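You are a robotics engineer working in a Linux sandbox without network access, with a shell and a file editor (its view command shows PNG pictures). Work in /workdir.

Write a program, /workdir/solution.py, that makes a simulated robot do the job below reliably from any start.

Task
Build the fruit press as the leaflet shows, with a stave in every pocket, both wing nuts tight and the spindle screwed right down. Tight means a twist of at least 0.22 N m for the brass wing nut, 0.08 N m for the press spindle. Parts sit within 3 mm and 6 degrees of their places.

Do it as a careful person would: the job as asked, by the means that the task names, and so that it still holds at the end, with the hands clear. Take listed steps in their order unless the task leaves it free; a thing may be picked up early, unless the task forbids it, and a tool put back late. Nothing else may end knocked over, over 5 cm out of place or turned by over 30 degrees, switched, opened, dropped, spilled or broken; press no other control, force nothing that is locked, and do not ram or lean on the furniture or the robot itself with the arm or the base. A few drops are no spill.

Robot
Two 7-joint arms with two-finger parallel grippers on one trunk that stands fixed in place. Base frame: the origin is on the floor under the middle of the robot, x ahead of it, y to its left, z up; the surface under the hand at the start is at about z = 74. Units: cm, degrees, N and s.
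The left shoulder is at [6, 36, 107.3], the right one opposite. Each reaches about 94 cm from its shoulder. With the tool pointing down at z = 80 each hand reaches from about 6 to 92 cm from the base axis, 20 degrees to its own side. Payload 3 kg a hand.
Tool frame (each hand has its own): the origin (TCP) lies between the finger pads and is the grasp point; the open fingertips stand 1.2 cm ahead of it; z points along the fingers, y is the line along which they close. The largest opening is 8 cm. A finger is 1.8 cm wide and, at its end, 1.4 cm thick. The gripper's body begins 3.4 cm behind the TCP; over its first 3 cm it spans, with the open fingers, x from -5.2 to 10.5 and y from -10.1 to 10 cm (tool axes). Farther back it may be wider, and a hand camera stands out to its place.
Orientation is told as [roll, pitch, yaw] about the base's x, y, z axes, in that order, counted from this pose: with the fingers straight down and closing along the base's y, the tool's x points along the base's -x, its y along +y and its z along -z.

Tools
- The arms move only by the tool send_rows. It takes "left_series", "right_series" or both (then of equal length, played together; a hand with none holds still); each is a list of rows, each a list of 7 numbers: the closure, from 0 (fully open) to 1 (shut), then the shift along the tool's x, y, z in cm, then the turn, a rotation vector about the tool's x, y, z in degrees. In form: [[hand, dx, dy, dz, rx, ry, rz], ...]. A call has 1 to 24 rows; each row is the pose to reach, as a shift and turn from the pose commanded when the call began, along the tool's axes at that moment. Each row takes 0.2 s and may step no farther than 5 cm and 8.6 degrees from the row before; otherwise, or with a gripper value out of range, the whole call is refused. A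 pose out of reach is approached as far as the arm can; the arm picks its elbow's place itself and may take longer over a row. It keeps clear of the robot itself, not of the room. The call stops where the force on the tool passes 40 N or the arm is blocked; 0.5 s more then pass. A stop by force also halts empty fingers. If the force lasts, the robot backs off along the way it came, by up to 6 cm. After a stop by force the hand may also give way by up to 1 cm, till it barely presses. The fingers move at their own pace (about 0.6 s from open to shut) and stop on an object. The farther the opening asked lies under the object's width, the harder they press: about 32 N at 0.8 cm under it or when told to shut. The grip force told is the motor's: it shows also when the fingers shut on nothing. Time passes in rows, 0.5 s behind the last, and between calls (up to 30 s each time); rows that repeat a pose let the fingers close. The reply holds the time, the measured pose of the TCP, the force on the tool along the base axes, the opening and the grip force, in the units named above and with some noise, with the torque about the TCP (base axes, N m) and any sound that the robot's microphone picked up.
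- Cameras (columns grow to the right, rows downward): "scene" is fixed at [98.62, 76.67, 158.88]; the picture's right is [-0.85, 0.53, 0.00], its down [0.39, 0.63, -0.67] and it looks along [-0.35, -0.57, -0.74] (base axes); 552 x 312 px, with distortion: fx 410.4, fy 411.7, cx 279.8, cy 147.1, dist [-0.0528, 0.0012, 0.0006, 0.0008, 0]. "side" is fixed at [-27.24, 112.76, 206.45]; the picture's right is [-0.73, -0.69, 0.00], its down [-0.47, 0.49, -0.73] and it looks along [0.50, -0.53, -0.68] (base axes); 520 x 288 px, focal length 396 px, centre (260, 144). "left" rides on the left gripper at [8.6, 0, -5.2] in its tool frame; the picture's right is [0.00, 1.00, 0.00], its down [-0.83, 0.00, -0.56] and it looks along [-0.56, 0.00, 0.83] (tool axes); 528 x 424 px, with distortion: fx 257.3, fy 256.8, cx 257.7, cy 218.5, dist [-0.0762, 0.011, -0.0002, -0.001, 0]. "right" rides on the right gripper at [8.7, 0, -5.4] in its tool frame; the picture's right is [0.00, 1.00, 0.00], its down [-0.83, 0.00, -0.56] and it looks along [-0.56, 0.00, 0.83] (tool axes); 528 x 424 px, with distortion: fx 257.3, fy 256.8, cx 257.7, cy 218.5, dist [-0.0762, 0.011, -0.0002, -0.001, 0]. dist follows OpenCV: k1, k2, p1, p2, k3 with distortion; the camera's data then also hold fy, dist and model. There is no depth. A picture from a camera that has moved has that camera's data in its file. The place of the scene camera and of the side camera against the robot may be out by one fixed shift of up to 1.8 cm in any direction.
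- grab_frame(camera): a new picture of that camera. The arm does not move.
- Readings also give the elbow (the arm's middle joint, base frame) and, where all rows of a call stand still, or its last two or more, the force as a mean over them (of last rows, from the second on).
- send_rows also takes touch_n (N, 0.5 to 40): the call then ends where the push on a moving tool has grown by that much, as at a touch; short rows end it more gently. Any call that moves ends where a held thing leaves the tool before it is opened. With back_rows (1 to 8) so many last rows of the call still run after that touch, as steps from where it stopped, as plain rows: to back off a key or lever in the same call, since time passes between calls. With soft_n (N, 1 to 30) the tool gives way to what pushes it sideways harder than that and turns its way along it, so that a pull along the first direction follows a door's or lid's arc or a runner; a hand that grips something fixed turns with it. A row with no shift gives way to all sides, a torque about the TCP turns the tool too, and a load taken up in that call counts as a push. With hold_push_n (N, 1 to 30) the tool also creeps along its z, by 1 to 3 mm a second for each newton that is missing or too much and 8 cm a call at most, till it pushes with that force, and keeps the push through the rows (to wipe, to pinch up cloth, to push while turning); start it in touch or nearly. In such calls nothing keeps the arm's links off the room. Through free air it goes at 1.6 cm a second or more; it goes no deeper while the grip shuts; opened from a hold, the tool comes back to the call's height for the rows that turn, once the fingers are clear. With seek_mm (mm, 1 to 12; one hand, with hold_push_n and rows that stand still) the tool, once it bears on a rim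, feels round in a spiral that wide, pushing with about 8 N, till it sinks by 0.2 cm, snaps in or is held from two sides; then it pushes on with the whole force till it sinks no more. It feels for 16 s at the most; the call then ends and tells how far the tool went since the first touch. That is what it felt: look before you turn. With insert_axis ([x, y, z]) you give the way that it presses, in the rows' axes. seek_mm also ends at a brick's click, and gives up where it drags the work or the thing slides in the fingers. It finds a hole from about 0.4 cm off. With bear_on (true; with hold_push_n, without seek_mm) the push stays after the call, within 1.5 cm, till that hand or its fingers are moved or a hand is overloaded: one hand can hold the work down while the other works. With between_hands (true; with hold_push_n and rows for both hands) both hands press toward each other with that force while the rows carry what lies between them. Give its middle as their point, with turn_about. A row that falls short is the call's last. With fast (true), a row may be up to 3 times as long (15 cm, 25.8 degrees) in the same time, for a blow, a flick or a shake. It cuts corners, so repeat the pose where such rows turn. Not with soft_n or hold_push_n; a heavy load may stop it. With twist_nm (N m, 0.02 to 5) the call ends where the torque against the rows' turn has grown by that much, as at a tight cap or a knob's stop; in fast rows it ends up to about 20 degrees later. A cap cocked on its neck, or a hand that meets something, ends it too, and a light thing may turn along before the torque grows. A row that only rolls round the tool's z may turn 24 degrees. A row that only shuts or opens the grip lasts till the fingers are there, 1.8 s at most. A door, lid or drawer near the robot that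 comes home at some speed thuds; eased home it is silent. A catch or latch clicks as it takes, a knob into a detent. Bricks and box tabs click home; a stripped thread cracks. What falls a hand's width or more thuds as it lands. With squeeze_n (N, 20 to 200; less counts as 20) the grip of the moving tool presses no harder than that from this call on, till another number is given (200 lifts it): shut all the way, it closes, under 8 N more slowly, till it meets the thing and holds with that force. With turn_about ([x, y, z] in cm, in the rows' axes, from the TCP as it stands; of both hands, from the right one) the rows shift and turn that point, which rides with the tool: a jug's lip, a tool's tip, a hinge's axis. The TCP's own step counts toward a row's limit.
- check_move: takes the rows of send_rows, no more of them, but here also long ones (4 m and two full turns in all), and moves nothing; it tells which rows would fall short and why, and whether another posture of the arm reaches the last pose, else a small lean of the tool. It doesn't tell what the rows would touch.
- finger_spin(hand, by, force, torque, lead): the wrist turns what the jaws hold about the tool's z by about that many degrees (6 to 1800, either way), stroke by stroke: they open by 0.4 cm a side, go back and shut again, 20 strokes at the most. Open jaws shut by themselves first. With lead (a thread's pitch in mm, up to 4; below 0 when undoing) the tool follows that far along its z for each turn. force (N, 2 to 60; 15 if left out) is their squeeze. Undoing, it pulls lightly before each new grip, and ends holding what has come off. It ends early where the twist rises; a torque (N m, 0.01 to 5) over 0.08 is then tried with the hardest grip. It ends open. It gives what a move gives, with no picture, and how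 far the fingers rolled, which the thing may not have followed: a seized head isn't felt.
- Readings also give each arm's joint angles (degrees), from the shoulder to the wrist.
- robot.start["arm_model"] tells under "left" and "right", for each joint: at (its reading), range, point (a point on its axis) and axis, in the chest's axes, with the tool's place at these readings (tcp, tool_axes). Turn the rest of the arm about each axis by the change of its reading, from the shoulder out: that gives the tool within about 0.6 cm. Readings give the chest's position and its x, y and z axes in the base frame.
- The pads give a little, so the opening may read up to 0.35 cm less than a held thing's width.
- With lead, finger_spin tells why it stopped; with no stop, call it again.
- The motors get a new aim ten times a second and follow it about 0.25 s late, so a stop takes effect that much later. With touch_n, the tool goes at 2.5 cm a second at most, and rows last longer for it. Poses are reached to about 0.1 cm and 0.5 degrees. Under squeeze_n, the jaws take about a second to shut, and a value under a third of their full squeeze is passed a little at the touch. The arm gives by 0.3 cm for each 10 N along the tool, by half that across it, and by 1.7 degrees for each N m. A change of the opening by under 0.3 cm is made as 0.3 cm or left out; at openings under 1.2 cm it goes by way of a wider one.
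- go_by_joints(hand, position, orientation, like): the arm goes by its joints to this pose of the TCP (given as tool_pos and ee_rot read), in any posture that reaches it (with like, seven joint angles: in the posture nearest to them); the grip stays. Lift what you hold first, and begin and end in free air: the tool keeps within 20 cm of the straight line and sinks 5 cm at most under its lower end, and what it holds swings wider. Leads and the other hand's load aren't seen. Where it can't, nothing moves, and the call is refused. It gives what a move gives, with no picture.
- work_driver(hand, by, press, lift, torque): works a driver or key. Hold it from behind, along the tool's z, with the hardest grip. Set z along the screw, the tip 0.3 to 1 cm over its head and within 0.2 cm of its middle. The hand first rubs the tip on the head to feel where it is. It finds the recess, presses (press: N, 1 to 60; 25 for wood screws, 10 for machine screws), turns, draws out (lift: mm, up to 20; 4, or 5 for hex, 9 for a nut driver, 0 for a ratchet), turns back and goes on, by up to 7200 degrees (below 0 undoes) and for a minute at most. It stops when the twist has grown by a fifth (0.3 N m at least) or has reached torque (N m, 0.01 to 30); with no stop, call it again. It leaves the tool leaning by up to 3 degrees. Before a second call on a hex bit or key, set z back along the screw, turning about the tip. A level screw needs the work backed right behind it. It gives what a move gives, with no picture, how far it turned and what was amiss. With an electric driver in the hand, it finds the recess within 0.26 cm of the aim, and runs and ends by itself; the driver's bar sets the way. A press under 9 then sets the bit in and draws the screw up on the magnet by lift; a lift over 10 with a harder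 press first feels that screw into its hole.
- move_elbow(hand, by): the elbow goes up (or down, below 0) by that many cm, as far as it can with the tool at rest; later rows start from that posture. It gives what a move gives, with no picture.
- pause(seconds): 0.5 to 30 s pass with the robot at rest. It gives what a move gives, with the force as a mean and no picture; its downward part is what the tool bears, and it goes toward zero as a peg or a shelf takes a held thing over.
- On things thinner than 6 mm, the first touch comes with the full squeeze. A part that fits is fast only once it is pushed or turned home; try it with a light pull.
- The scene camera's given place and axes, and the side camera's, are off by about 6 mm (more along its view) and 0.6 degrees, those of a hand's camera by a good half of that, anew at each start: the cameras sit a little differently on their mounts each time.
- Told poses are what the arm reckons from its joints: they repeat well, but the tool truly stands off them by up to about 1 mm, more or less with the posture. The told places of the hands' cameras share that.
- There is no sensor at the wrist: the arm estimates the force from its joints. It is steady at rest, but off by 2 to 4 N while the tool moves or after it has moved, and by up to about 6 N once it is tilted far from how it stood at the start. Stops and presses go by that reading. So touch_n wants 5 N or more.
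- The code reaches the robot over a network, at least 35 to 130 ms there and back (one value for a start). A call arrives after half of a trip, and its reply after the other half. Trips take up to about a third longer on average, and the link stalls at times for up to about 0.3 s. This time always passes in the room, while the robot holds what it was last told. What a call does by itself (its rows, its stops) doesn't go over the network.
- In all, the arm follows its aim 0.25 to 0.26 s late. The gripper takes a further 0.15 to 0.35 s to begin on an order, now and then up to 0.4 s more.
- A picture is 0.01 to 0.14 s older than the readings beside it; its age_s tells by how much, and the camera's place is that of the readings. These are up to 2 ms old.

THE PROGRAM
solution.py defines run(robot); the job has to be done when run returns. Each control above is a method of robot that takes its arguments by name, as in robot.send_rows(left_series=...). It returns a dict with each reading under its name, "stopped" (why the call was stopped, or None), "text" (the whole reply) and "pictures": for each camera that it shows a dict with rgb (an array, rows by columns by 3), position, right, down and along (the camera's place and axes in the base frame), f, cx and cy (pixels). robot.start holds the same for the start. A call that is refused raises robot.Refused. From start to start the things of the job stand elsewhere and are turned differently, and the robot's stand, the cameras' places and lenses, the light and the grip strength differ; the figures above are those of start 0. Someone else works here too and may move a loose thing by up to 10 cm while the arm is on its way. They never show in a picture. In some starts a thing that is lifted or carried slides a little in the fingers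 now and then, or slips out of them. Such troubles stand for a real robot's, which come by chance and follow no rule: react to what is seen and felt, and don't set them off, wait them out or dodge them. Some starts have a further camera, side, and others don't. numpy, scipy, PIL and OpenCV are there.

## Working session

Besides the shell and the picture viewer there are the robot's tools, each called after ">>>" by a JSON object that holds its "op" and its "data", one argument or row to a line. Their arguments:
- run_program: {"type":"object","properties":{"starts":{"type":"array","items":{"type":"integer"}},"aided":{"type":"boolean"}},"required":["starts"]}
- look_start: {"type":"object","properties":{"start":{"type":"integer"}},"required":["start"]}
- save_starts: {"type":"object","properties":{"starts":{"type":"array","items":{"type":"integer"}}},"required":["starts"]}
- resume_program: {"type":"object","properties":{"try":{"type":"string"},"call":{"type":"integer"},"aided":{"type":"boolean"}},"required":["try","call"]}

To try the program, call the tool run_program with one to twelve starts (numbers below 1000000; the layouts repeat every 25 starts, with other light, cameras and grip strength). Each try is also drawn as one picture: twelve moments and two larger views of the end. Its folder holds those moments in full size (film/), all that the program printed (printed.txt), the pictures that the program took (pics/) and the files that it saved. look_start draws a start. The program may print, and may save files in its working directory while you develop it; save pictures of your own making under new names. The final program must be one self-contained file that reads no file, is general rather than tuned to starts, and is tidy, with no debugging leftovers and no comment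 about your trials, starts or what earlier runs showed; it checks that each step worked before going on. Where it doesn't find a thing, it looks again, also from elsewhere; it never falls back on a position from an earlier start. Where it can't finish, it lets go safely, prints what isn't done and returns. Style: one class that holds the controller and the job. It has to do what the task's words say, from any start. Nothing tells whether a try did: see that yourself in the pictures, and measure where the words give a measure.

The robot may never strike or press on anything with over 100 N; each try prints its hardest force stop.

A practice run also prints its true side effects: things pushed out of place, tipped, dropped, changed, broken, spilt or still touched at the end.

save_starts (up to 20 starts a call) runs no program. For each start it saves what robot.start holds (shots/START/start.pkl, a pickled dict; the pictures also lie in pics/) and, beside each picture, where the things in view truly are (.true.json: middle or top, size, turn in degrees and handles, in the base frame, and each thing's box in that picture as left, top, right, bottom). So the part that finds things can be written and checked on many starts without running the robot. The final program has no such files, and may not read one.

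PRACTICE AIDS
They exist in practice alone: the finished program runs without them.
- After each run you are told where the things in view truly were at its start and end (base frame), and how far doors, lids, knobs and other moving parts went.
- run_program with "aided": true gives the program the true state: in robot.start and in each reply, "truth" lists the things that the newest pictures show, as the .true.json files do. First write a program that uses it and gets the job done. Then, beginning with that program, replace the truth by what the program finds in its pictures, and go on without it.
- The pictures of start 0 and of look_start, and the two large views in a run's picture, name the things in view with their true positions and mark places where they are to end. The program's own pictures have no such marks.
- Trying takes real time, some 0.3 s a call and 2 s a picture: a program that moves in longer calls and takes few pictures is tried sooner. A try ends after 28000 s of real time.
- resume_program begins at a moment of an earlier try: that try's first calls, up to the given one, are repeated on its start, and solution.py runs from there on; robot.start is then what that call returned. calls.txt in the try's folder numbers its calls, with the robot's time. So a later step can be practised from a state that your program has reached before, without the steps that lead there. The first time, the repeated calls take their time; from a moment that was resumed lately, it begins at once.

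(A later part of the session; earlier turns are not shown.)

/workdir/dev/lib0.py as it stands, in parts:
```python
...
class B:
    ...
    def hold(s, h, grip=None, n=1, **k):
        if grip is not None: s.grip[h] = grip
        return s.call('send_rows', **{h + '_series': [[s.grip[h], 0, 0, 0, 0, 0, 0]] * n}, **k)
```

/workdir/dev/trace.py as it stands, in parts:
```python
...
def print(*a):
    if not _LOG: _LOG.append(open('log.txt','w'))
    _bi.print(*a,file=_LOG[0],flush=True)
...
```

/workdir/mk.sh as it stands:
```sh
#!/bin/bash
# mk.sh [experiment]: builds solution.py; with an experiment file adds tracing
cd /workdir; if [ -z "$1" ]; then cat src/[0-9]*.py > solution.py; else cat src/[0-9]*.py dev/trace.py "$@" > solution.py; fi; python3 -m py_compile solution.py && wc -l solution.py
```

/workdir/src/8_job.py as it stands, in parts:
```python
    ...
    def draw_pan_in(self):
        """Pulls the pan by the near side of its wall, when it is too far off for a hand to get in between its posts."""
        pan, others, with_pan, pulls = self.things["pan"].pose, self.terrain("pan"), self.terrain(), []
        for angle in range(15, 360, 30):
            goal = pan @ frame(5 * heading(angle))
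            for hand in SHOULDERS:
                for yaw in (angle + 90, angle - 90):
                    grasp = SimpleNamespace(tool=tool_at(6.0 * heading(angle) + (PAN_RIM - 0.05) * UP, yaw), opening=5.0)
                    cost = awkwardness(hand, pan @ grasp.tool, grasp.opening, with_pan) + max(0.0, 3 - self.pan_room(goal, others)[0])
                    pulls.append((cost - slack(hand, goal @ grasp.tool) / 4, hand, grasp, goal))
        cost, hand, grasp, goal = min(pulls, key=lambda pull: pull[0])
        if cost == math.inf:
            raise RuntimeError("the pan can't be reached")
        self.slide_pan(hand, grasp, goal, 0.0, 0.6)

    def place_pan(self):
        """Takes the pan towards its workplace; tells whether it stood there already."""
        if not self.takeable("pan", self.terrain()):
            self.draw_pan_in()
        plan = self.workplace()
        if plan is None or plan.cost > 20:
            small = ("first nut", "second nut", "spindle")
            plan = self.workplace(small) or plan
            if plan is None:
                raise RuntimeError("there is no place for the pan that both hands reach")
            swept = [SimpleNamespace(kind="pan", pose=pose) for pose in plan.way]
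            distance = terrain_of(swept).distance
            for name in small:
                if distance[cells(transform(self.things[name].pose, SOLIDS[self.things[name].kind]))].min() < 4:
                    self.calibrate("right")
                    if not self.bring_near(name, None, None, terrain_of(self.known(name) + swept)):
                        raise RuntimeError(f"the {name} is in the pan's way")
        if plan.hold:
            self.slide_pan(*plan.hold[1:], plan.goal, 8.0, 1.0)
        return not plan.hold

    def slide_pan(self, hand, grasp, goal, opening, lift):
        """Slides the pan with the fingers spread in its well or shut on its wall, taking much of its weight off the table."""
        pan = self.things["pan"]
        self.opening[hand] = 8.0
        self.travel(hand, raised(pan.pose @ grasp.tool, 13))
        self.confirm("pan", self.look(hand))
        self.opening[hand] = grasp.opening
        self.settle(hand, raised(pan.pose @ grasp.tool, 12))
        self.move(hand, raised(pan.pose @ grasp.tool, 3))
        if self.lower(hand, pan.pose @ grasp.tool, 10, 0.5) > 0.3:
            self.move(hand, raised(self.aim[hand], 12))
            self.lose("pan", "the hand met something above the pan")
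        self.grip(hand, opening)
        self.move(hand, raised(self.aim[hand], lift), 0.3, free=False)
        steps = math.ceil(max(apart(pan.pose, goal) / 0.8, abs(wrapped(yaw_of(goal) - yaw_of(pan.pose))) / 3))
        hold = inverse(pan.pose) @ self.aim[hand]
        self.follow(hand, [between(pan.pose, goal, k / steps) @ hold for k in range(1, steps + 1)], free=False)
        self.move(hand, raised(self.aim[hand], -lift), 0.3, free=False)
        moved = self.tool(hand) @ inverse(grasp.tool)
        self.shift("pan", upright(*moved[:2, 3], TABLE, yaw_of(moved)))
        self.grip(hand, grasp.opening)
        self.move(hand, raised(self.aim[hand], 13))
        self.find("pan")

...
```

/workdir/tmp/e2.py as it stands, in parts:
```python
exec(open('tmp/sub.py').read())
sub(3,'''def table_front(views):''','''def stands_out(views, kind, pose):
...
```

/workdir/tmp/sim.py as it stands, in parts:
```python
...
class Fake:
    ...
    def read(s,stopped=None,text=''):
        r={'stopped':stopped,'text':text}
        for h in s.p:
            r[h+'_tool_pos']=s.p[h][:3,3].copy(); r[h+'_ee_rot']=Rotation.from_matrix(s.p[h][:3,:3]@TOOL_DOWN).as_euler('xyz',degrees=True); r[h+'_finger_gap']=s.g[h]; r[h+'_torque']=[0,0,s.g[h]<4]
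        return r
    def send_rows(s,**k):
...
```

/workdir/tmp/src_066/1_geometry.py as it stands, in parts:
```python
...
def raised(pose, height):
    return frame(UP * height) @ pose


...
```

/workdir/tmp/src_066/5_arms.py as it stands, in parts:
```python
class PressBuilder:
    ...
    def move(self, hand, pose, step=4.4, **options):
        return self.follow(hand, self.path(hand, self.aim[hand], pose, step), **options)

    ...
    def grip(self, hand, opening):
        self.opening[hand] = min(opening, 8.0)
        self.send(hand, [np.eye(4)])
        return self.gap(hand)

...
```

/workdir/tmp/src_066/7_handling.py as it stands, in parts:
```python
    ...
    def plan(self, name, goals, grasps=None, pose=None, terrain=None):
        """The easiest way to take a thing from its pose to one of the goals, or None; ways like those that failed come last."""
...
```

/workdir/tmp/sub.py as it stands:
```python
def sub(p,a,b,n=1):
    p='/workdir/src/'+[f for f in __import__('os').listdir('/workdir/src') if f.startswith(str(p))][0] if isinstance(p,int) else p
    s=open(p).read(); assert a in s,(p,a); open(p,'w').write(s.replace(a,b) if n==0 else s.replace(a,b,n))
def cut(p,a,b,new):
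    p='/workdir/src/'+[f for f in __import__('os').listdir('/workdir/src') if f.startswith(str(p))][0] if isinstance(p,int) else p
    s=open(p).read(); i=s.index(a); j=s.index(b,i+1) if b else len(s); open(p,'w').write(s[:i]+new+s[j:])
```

View /workdir/tmp/a.png

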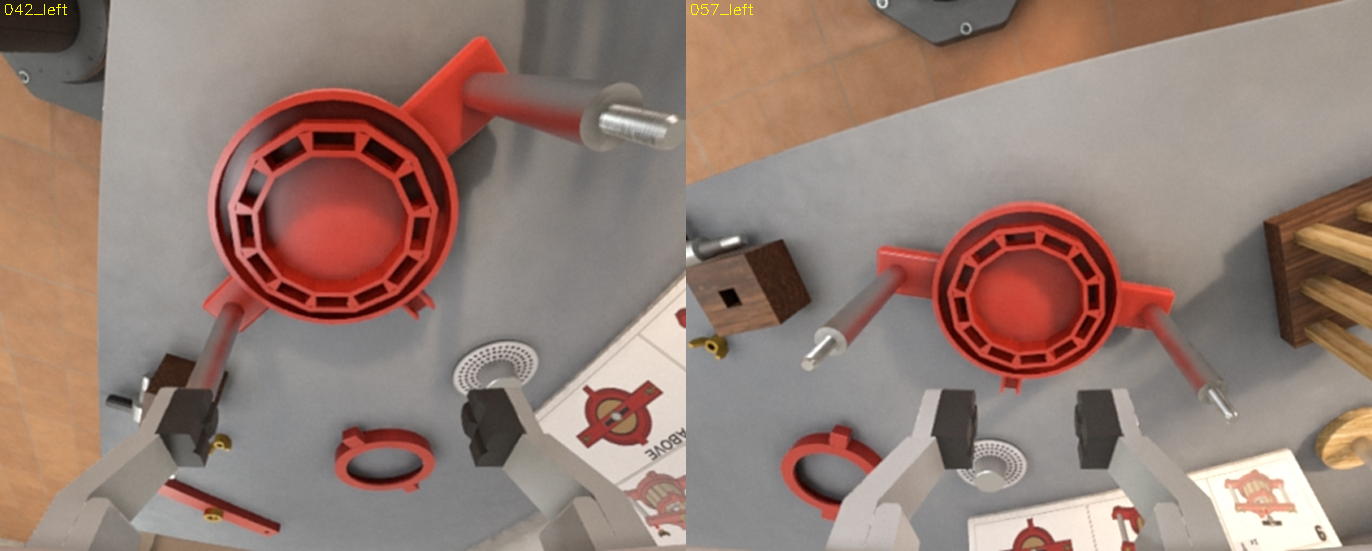

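```bash
cd /workdir && cat > solution.py <<'E'
def run(robot):
    def show(t,r):
        print(t, r['clock'], r['left_tool_pos'], r['left_ee_rot'], 'F', r['left_contact_force'], 'M', r['left_torque'], 'gap', r['left_finger_gap'], r['left_finger_force'], r['left_joint angles'], r['left_elbow'], r['stopped'])
    show('start', robot.start)
    for op in (4.0, 5.0, 5.5, 6.0, 6.5, 8.0):
        r = robot.send_rows(left_series=[[1-op/8,0,0,0,0,0,0]])
        show(f'open {op}', r)
        print(r['text'][-300:])
    robot.grab_frame(camera='left'); robot.grab_frame(camera='scene'); robot.grab_frame(camera='side')
    r = robot.pause(seconds=1); show('pause', r)
    r = robot.send_rows(left_series=[[0,0,0,-0.3*k,0,0,0] for k in range(1,4)]); show('lift', r)
E
grep -n "def grasps_of" -A60 src/4_room.py | grep -n -i -B2 -A6 '"pan"'
```

```text
6-115-                                cost=cost + abs(pitch) / 15, fits=fits) for yaw in yaws for pitch in pitches]
7-116-    around, both = range(0, 360, 15), (0, 180)
8:117-    if kind == "pan":
9-118-        return leaning((0, 0, PAN_RIM + 0.05), range(15, 360, 30), (0, 10, 20, 30, -10, -20), 3.2, 3.2)
10-119-    if kind == "drain":
11-120-        fingertips = [grasp for yaw in around for grasp in leaning(0.9 * heading(yaw) + 2.75 * UP, (yaw,), (14, 18, 22, 26), 3.56, 5.6, 3, False)]
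12-121-        return leaning((0, 0, 2.1), around, (0, 12, 22, 30, 36, -12), 3.56, 5.6) + fingertips
13-122-    if kind == "plate":
14-123-        return leaning((0, 0, 4.9), around, (0, 12, 22, 32, 42, 48, -12), 2.4, 4.8)
```

>>> {"op": "resume_program", "data": {
  "try": "067_start188",
  "call": 37,
  "aided": true
}}

```text
start 188: the program ran to its end; ended at 92 s after 11 calls; force stops 0; side effects: press pan is still touched; picture: runs/068_start188/film.png
truly, at the start (base frame, cm): press pan middle [65.4, 3.1, 81.7], turned 67.0 degrees; drain plate middle [86.2, -6.1, 75.3], turned 101.0 degrees; beech stave middle [62.0, 43.8, 79.0], turned -80.0 degrees; beech stave middle [63.0, 38.5, 79.0], turned -80.0 degrees; beech stave middle [63.9, 33.1, 79.0], turned -80.0 degrees; beech stave middle [64.9, 27.8, 79.0], turned -80.0 degrees; beech stave middle [66.9, 44.7, 79.0], turned -80.0 degrees; beech stave middle [67.9, 39.3, 79.0], turned -80.0 degrees; beech stave middle [68.8, 34.0, 79.0], turned -80.0 degrees; beech stave middle [69.8, 28.7, 79.0], turned -80.0 degrees; beech stave middle [71.9, 45.5, 79.0], turned -80.0 degrees; beech stave middle [72.8, 40.2, 79.0], turned -80.0 degrees; beech stave middle [73.8, 34.9, 79.0], turned -80.0 degrees; beech stave middle [74.7, 29.6, 79.0], turned -80.0 degrees; red hoop middle [83.4, -25.4, 74.8], turned 57.0 degrees; pressure plate middle [94.1, 38.0, 76.7], turned -101.0 degrees
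truly, at the end (base frame, cm): press pan middle [65.4, 3.1, 81.7], turned 67.0 degrees; drain plate middle [86.2, -6.1, 75.3], turned 101.0 degrees; beech stave middle [62.0, 43.8, 79.0], turned -80.0 degrees; beech stave middle [63.0, 38.5, 79.0], turned -80.0 degrees; beech stave middle [63.9, 33.1, 79.0], turned -80.0 degrees; beech stave middle [64.9, 27.8, 79.0], turned -80.0 degrees; beech stave middle [66.9, 44.7, 79.0], turned -80.0 degrees; beech stave middle [67.9, 39.3, 79.0], turned -80.0 degrees; beech stave middle [68.8, 34.0, 79.0], turned -80.0 degrees; beech stave middle [69.8, 28.7, 79.0], turned -80.0 degrees; beech stave middle [71.9, 45.5, 79.0], turned -80.0 degrees; beech stave middle [72.8, 40.2, 79.0], turned -80.0 degrees; beech stave middle [73.8, 34.9, 79.0], turned -80.0 degrees; beech stave middle [74.7, 29.6, 79.0], turned -80.0 degrees; red hoop middle [83.4, -25.4, 74.8], turned 57.0 degrees; pressure plate middle [94.1, 38.0, 76.7], turned -101.0 degrees
9, -7.5, 55.6, -14.3]
right_elbow: [-3.39, -36.41, 138.61]
left joints allow a turn about the tool's z of: [200.0, -180.0]
chest position: [0.02, 0.0, 107.31]
chest axes: [[1.0, 0.0, 0.0], [0.0, 1.0, 0.0], [0.0, 0.0, 1.0]]
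open 5.5 76.0 [64.54, 3.37, 78.62] [0.0, 0.1, -68.0] F [1.7, 1.6, -0.2] M [-0.23, 0.15, 0.19] gap 5.47 0.0 [19.0, 44.8, 11.2, 97.2, -12.5, 39.2, -31.3] [32.01, 25.4, 124.01] None
gap: 8.0
right_finger_force: 0.2
right_joint angles: [-8.0, -30.9, -12.3, 154.9, -7.5, 55.6, -14.3]
right_elbow: [-3.39, -36.41, 138.61]
left joints allow a turn about the tool's z of: [200.0, -180.0]
chest position: [0.02, 0.0, 107.31]
chest axes: [[1.0, 0.0, 0.0], [0.0, 1.0, 0.0], [0.0, 0.0, 1.0]]
open 6.0 77.2 [64.47, 3.31, 78.64] [0.0, 0.1, -68.0] F [-1.2, 1.5, 0.3] M [-0.21, 0.14, 0.15] gap 5.94 0.1 [19.0, 44.7, 11.2, 97.4, -12.5, 39.2, -31.3] [31.9, 25.41, 124.11] None
0
right_finger_force: 0.0
right_joint angles: [-8.0, -30.9, -12.3, 154.9, -7.5, 55.6, -14.3]
right_elbow: [-3.39, -36.41, 138.61]
left joints allow a turn about the tool's z of: [200.0, -180.0]
chest position: [0.01, 0.0, 107.31]
chest axes: [[1.0, 0.0, 0.0001], [0.0, 1.0, 0.0], [-0.0001, 0.0, 1.0]]
open 6.5 82.8 [64.42, 3.29, 78.65] [-0.1, 0.1, -68.1] F [-2.2, 0.8, 0.5] M [-0.19, 0.15, 0.15] gap 6.01 0.2 [19.0, 44.7, 11.2, 97.4, -12.5, 39.2, -31.3] [31.9, 25.41, 124.11] None
0
right_finger_force: 0.1
right_joint angles: [-8.0, -30.9, -12.3, 154.9, -7.5, 55.6, -14.3]
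right_elbow: [-3.39, -36.41, 138.61]
left joints allow a turn about the tool's z of: [200.0, -180.0]
chest position: [0.01, 0.0, 107.31]
chest axes: [[1.0, 0.0, 0.0001], [0.0, 1.0, 0.0], [-0.0001, 0.0, 1.0]]
open 8.0 88.9 [64.42, 3.29, 78.65] [-0.1, 0.1, -68.1] F [1.8, 1.5, -0.2] M [-0.18, 0.15, 0.13] gap 6.01 0.0 [19.0, 44.7, 11.2, 97.4, -12.5, 39.2, -31.3] [31.9, 25.41, 124.11] None
gap: 8.0
right_finger_force: 0.1
right_joint angles: [-8.0, -30.9, -12.3, 154.9, -7.5, 55.6, -14.3]
right_elbow: [-3.39, -36.41, 138.61]
left joints allow a turn about the tool's z of: [200.0, -180.0]
chest position: [0.02, 0.0, 107.31]
chest axes: [[1.0, 0.0, 0.0], [0.0, 1.0, 0.0], [0.0, 0.0, 1.0]]
pause 90.9 [64.42, 3.29, 78.65] [-0.1, 0.1, -68.1] F [1.8, 1.5, -0.1] M [-0.2, 0.18, 0.13] gap 6.01 0.1 [19.0, 44.7, 11.2, 97.4, -12.5, 39.2, -31.2] [31.9, 25.41, 124.11] None
lift 92.1 [64.42, 3.29, 78.65] [-0.1, 0.1, -68.1] F [5.6, -3.9, -18.2] M [-0.25, -0.08, 0.17] gap 6.01 0.0 [19.0, 44.6, 11.2, 97.6, -12.5, 39.2, -31.2] [31.9, 25.41, 124.11] None
```

```bash
cd /workdir && cat > solution.py <<'E'
def run(robot):
    def show(t,r):
        print(t, r['clock'], r['left_tool_pos'], r['left_ee_rot'], 'F', r['left_contact_force'], 'M', r['left_torque'], 'gap', r['left_finger_gap'], r['left_finger_force'], r['stopped'])
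    show('start', robot.start)
    r = robot.send_rows(left_series=[[0,0,0,0,0,0,0]]); show('open',r)
    r = robot.pause(seconds=1); show('pause', r)
    r = robot.send_rows(left_series=[[0,0,0,0,0,0,0]]); show('open',r)
    r = robot.pause(seconds=1); show('pause', r)
    r = robot.send_rows(left_series=[[0,0,0,-0.25*k,0,0,0] for k in range(1,5)]); show('lift', r)
    r = robot.pause(seconds=1); show('pause', r)
E
grep -h "lower left" -A1 runs/06[5-7]_*/log.txt | grep -c "passed its limit"; grep -l "passed its limit" runs/0[4-6]*/log.txt
```

```text
1
runs/042_start25/log.txt
runs/044_start47/log.txt
runs/045_start60/log.txt
runs/045_start61/log.txt
runs/047_start61/log.txt
runs/049_start80/log.txt
runs/053_start86/log.txt
runs/053_start87/log.txt
runs/054_start86/log.txt
runs/056_start84/log.txt
runs/057_start97/log.txt
runs/058_start108/log.txt
runs/058_start113/log.txt
runs/058_start114/log.txt
runs/060_start103/log.txt
runs/061_start132/log.txt
runs/061_start134/log.txt
runs/067_start188/log.txt
```

>>> {"op": "resume_program", "data": {
  "try": "067_start188",
  "call": 37,
  "aided": true
}}

```text
start 188: the program ran to its end; ended at 86 s after 6 calls; force stops 2, the hardest at 40 N; side effects: press pan is still touched; picture: runs/069_start188/film.png
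truly, at the start (base frame, cm): press pan middle [65.4, 3.1, 81.7], turned 67.0 degrees; drain plate middle [86.2, -6.1, 75.3], turned 101.0 degrees; beech stave middle [62.0, 43.8, 79.0], turned -80.0 degrees; beech stave middle [63.0, 38.5, 79.0], turned -80.0 degrees; beech stave middle [63.9, 33.1, 79.0], turned -80.0 degrees; beech stave middle [64.9, 27.8, 79.0], turned -80.0 degrees; beech stave middle [66.9, 44.7, 79.0], turned -80.0 degrees; beech stave middle [67.9, 39.3, 79.0], turned -80.0 degrees; beech stave middle [68.8, 34.0, 79.0], turned -80.0 degrees; beech stave middle [69.8, 28.7, 79.0], turned -80.0 degrees; beech stave middle [71.9, 45.5, 79.0], turned -80.0 degrees; beech stave middle [72.8, 40.2, 79.0], turned -80.0 degrees; beech stave middle [73.8, 34.9, 79.0], turned -80.0 degrees; beech stave middle [74.7, 29.6, 79.0], turned -80.0 degrees; red hoop middle [83.4, -25.4, 74.8], turned 57.0 degrees; pressure plate middle [94.1, 38.0, 76.7], turned -101.0 degrees
truly, at the end (base frame, cm): press pan middle [65.3, 3.1, 81.7], turned 67.0 degrees; drain plate middle [86.2, -6.1, 75.3], turned 101.0 degrees; beech stave middle [62.0, 43.8, 79.0], turned -80.0 degrees; beech stave middle [63.0, 38.5, 79.0], turned -80.0 degrees; beech stave middle [63.9, 33.1, 79.0], turned -80.0 degrees; beech stave middle [64.9, 27.8, 79.0], turned -80.0 degrees; beech stave middle [66.9, 44.7, 79.0], turned -80.0 degrees; beech stave middle [67.9, 39.3, 79.0], turned -80.0 degrees; beech stave middle [68.8, 34.0, 79.0], turned -80.0 degrees; beech stave middle [69.8, 28.7, 79.0], turned -80.0 degrees; beech stave middle [71.9, 45.5, 79.0], turned -80.0 degrees; beech stave middle [72.8, 40.2, 79.0], turned -80.0 degrees; beech stave middle [73.8, 34.9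, 79.0], turned -80.0 degrees; beech stave middle [74.7, 29.6, 79.0], turned -80.0 degrees; red hoop middle [83.4, -25.4, 74.8], turned 57.0 degrees; pressure plate middle [94.1, 38.0, 76.7], turned -101.0 degrees
start 72.7 [64.53, 3.37, 78.6] [0.0, 0.1, -68.0] F [1.6, 1.5, -0.1] M [-0.22, 0.13, 0.19] gap 3.17 0.0 None
open 74.2 [64.42, 3.29, 78.64] [0.0, 0.1, -68.1] F [7.6, 0.0, -4.8] M [-0.31, 1.1, 0.06] gap 6.01 0.1 stopped in row 1 (left hand): the force on the tool passed its limit at 40 N (the readings are from after the stop); the commanded pose is now the measured one
pause 75.8 [64.4, 3.28, 78.57] [-0.1, 0.1, -68.1] F [-2.8, 3.4, -0.3] M [-0.21, -1.2, 0.43] gap 6.01 0.1 None
open 81.4 [64.38, 3.31, 78.45] [-0.1, 0.1, -68.1] F [-5.5, 0.4, 0.2] M [1.14, -1.27, 0.35] gap 6.01 0.1 stopped in row 1 (left hand): the force on the tool passed its limit at 40 N (the readings are from after the stop); the commanded pose is now the measured one
pause 83.0 [64.34, 3.29, 78.47] [0.0, 0.4, -68.2] F [0.7, 1.2, -0.3] M [-0.23, 0.0, 0.02] gap 6.01 0.1 None
lift 84.4 [64.33, 3.28, 78.76] [0.1, 0.3, -68.3] F [6.3, -2.9, -15.5] M [-0.28, -0.08, -0.06] gap 6.01 0.0 None
pause 86.0 [64.33, 3.28, 78.76] [0.1, 0.4, -68.3] F [6.6, -2.9, -15.7] M [-0.26, -0.06, -0.08] gap 6.01 0.1 None
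```

```bash
cd /workdir && cat > solution.py <<'E'
def run(robot):
    def show(t,r):
        print(t, r['clock'], r['left_tool_pos'], r['left_ee_rot'], 'F', r['left_contact_force'], 'M', r['left_torque'], 'gap', r['left_finger_gap'], r['left_finger_force'], r['stopped'])
    show('start', robot.start)
    r = robot.send_rows(left_series=[[1-5.7/8,0,0,0,0,0,0]]); show('open',r)
    r = robot.send_rows(left_series=[[0,0,0,0,0,0,0]]); show('open',r)
    r = robot.pause(seconds=1); show('pause', r)
    r = robot.send_rows(left_series=[[0,0,0,-0.25*k,0,0,0] for k in range(1,5)]); show('lift', r)
    r = robot.send_rows(left_series=[[0,0.5*k,-0.6*k,0,0,0,0] for k in range(1,9)]); show('slide', r)
    r = robot.pause(seconds=1); show('pause', r)
E
```

```text
(no output)
```

>>> {"op": "resume_program", "data": {
  "try": "067_start188",
  "call": 37,
  "aided": true
}}

```text
start 188: the program ran to its end; ended at 86 s after 6 calls; force stops 0; side effects: press pan is still touched; picture: runs/070_start188/film.png
truly, at the start (base frame, cm): press pan middle [65.4, 3.1, 81.7], turned 67.0 degrees; drain plate middle [86.2, -6.1, 75.3], turned 101.0 degrees; beech stave middle [62.0, 43.8, 79.0], turned -80.0 degrees; beech stave middle [63.0, 38.5, 79.0], turned -80.0 degrees; beech stave middle [63.9, 33.1, 79.0], turned -80.0 degrees; beech stave middle [64.9, 27.8, 79.0], turned -80.0 degrees; beech stave middle [66.9, 44.7, 79.0], turned -80.0 degrees; beech stave middle [67.9, 39.3, 79.0], turned -80.0 degrees; beech stave middle [68.8, 34.0, 79.0], turned -80.0 degrees; beech stave middle [69.8, 28.7, 79.0], turned -80.0 degrees; beech stave middle [71.9, 45.5, 79.0], turned -80.0 degrees; beech stave middle [72.8, 40.2, 79.0], turned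 -80.0 degrees; beech stave middle [73.8, 34.9, 79.0], turned -80.0 degrees; beech stave middle [74.7, 29.6, 79.0], turned -80.0 degrees; red hoop middle [83.4, -25.4, 74.8], turned 57.0 degrees; pressure plate middle [94.1, 38.0, 76.7], turned -101.0 degrees
truly, at the end (base frame, cm): press pan middle [59.5, 5.1, 81.7], turned 67.0 degrees; drain plate middle [86.2, -6.1, 75.3], turned 101.0 degrees; beech stave middle [62.0, 43.8, 79.0], turned -80.0 degrees; beech stave middle [63.0, 38.5, 79.0], turned -80.0 degrees; beech stave middle [63.9, 33.1, 79.0], turned -80.0 degrees; beech stave middle [64.9, 27.8, 79.0], turned -80.0 degrees; beech stave middle [66.9, 44.7, 79.0], turned -80.0 degrees; beech stave middle [67.9, 39.3, 79.0], turned -80.0 degrees; beech stave middle [68.8, 34.0, 79.0], turned -80.0 degrees; beech stave middle [69.8, 28.7, 79.0], turned -80.0 degrees; beech stave middle [71.9, 45.5, 79.0], turned -80.0 degrees; beech stave middle [72.8, 40.2, 79.0], turned -80.0 degrees; beech stave middle [73.8, 34.9, 79.0], turned -80.0 degrees; beech stave middle [74.7, 29.6, 79.0], turned -80.0 degrees; red hoop middle [83.4, -25.4, 74.8], turned 57.0 degrees; pressure plate middle [94.1, 38.0, 76.7], turned -101.0 degrees
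start 72.7 [64.53, 3.37, 78.6] [0.0, 0.1, -68.0] F [1.6, 1.5, -0.1] M [-0.22, 0.13, 0.19] gap 3.17 0.0 None
open 73.9 [64.54, 3.37, 78.62] [0.0, 0.1, -68.0] F [1.6, 1.6, -0.1] M [-0.23, 0.14, 0.2] gap 5.67 0.2 None
open 79.5 [64.39, 3.34, 78.51] [0.0, 0.2, -68.1] F [4.5, -2.0, -5.7] M [-0.01, 1.21, -0.01] gap 6.01 0.0 None
pause 81.2 [64.4, 3.36, 78.47] [-0.1, 0.2, -68.2] F [-8.8, -1.3, 1.5] M [0.77, -1.5, 0.44] gap 6.01 0.0 None
lift 82.6 [64.35, 3.44, 78.48] [0.0, 0.1, -68.2] F [0.8, -1.6, -25.8] M [-0.13, -0.34, 0.15] gap 6.01 0.0 None
slide 84.8 [58.49, 5.29, 78.52] [-0.1, 0.1, -68.0] F [2.5, -0.6, -31.3] M [-0.02, 0.14, 0.27] gap 6.01 0.1 None
pause 86.4 [58.53, 5.28, 78.54] [-0.2, 0.1, -68.0] F [2.3, -0.4, -31.2] M [-0.03, 0.11, 0.27] gap 6.01 0.1 None
```

```bash
cd /workdir && python3 - <<'E'
exec(open('tmp/sub.py').read())
sub(8,"self.slide_pan(hand, grasp, goal, 0.0, 0.6)","self.slide_pan(hand, grasp, goal, (0.0,), 0.6)")
sub(8,"self.slide_pan(*plan.hold[1:], plan.goal, 8.0, 1.0)","self.slide_pan(*plan.hold[1:], plan.goal, (5.5, 6.0, 6.5, 8.0), 1.0)")
sub(8,"def slide_pan(self, hand, grasp, goal, opening, lift):","def slide_pan(self, hand, grasp, goal, openings, lift):")
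sub(8,'''"""Slides the pan with the fingers spread in its well or shut on its wall, taking much of its weight off the table."""''','''"""Slides the pan with the fingers eased apart in its well or shut on its wall, taking much of its weight off the table."""''')
sub(8,"""        self.grip(hand, opening)
        self.move(hand, raised(self.aim[hand], lift), 0.3, free=False)""","""        for opening in openings:
            self.grip(hand, opening)
        self.move(hand, raised(self.aim[hand], lift), 0.3, free=False)""")
E
./mk.sh && grep -n -i "start[ _0-9]*[0-9]\|trial\|debug\|truth\|pickle\|open(" solution.py | head
```

```text
1965 solution.py
```

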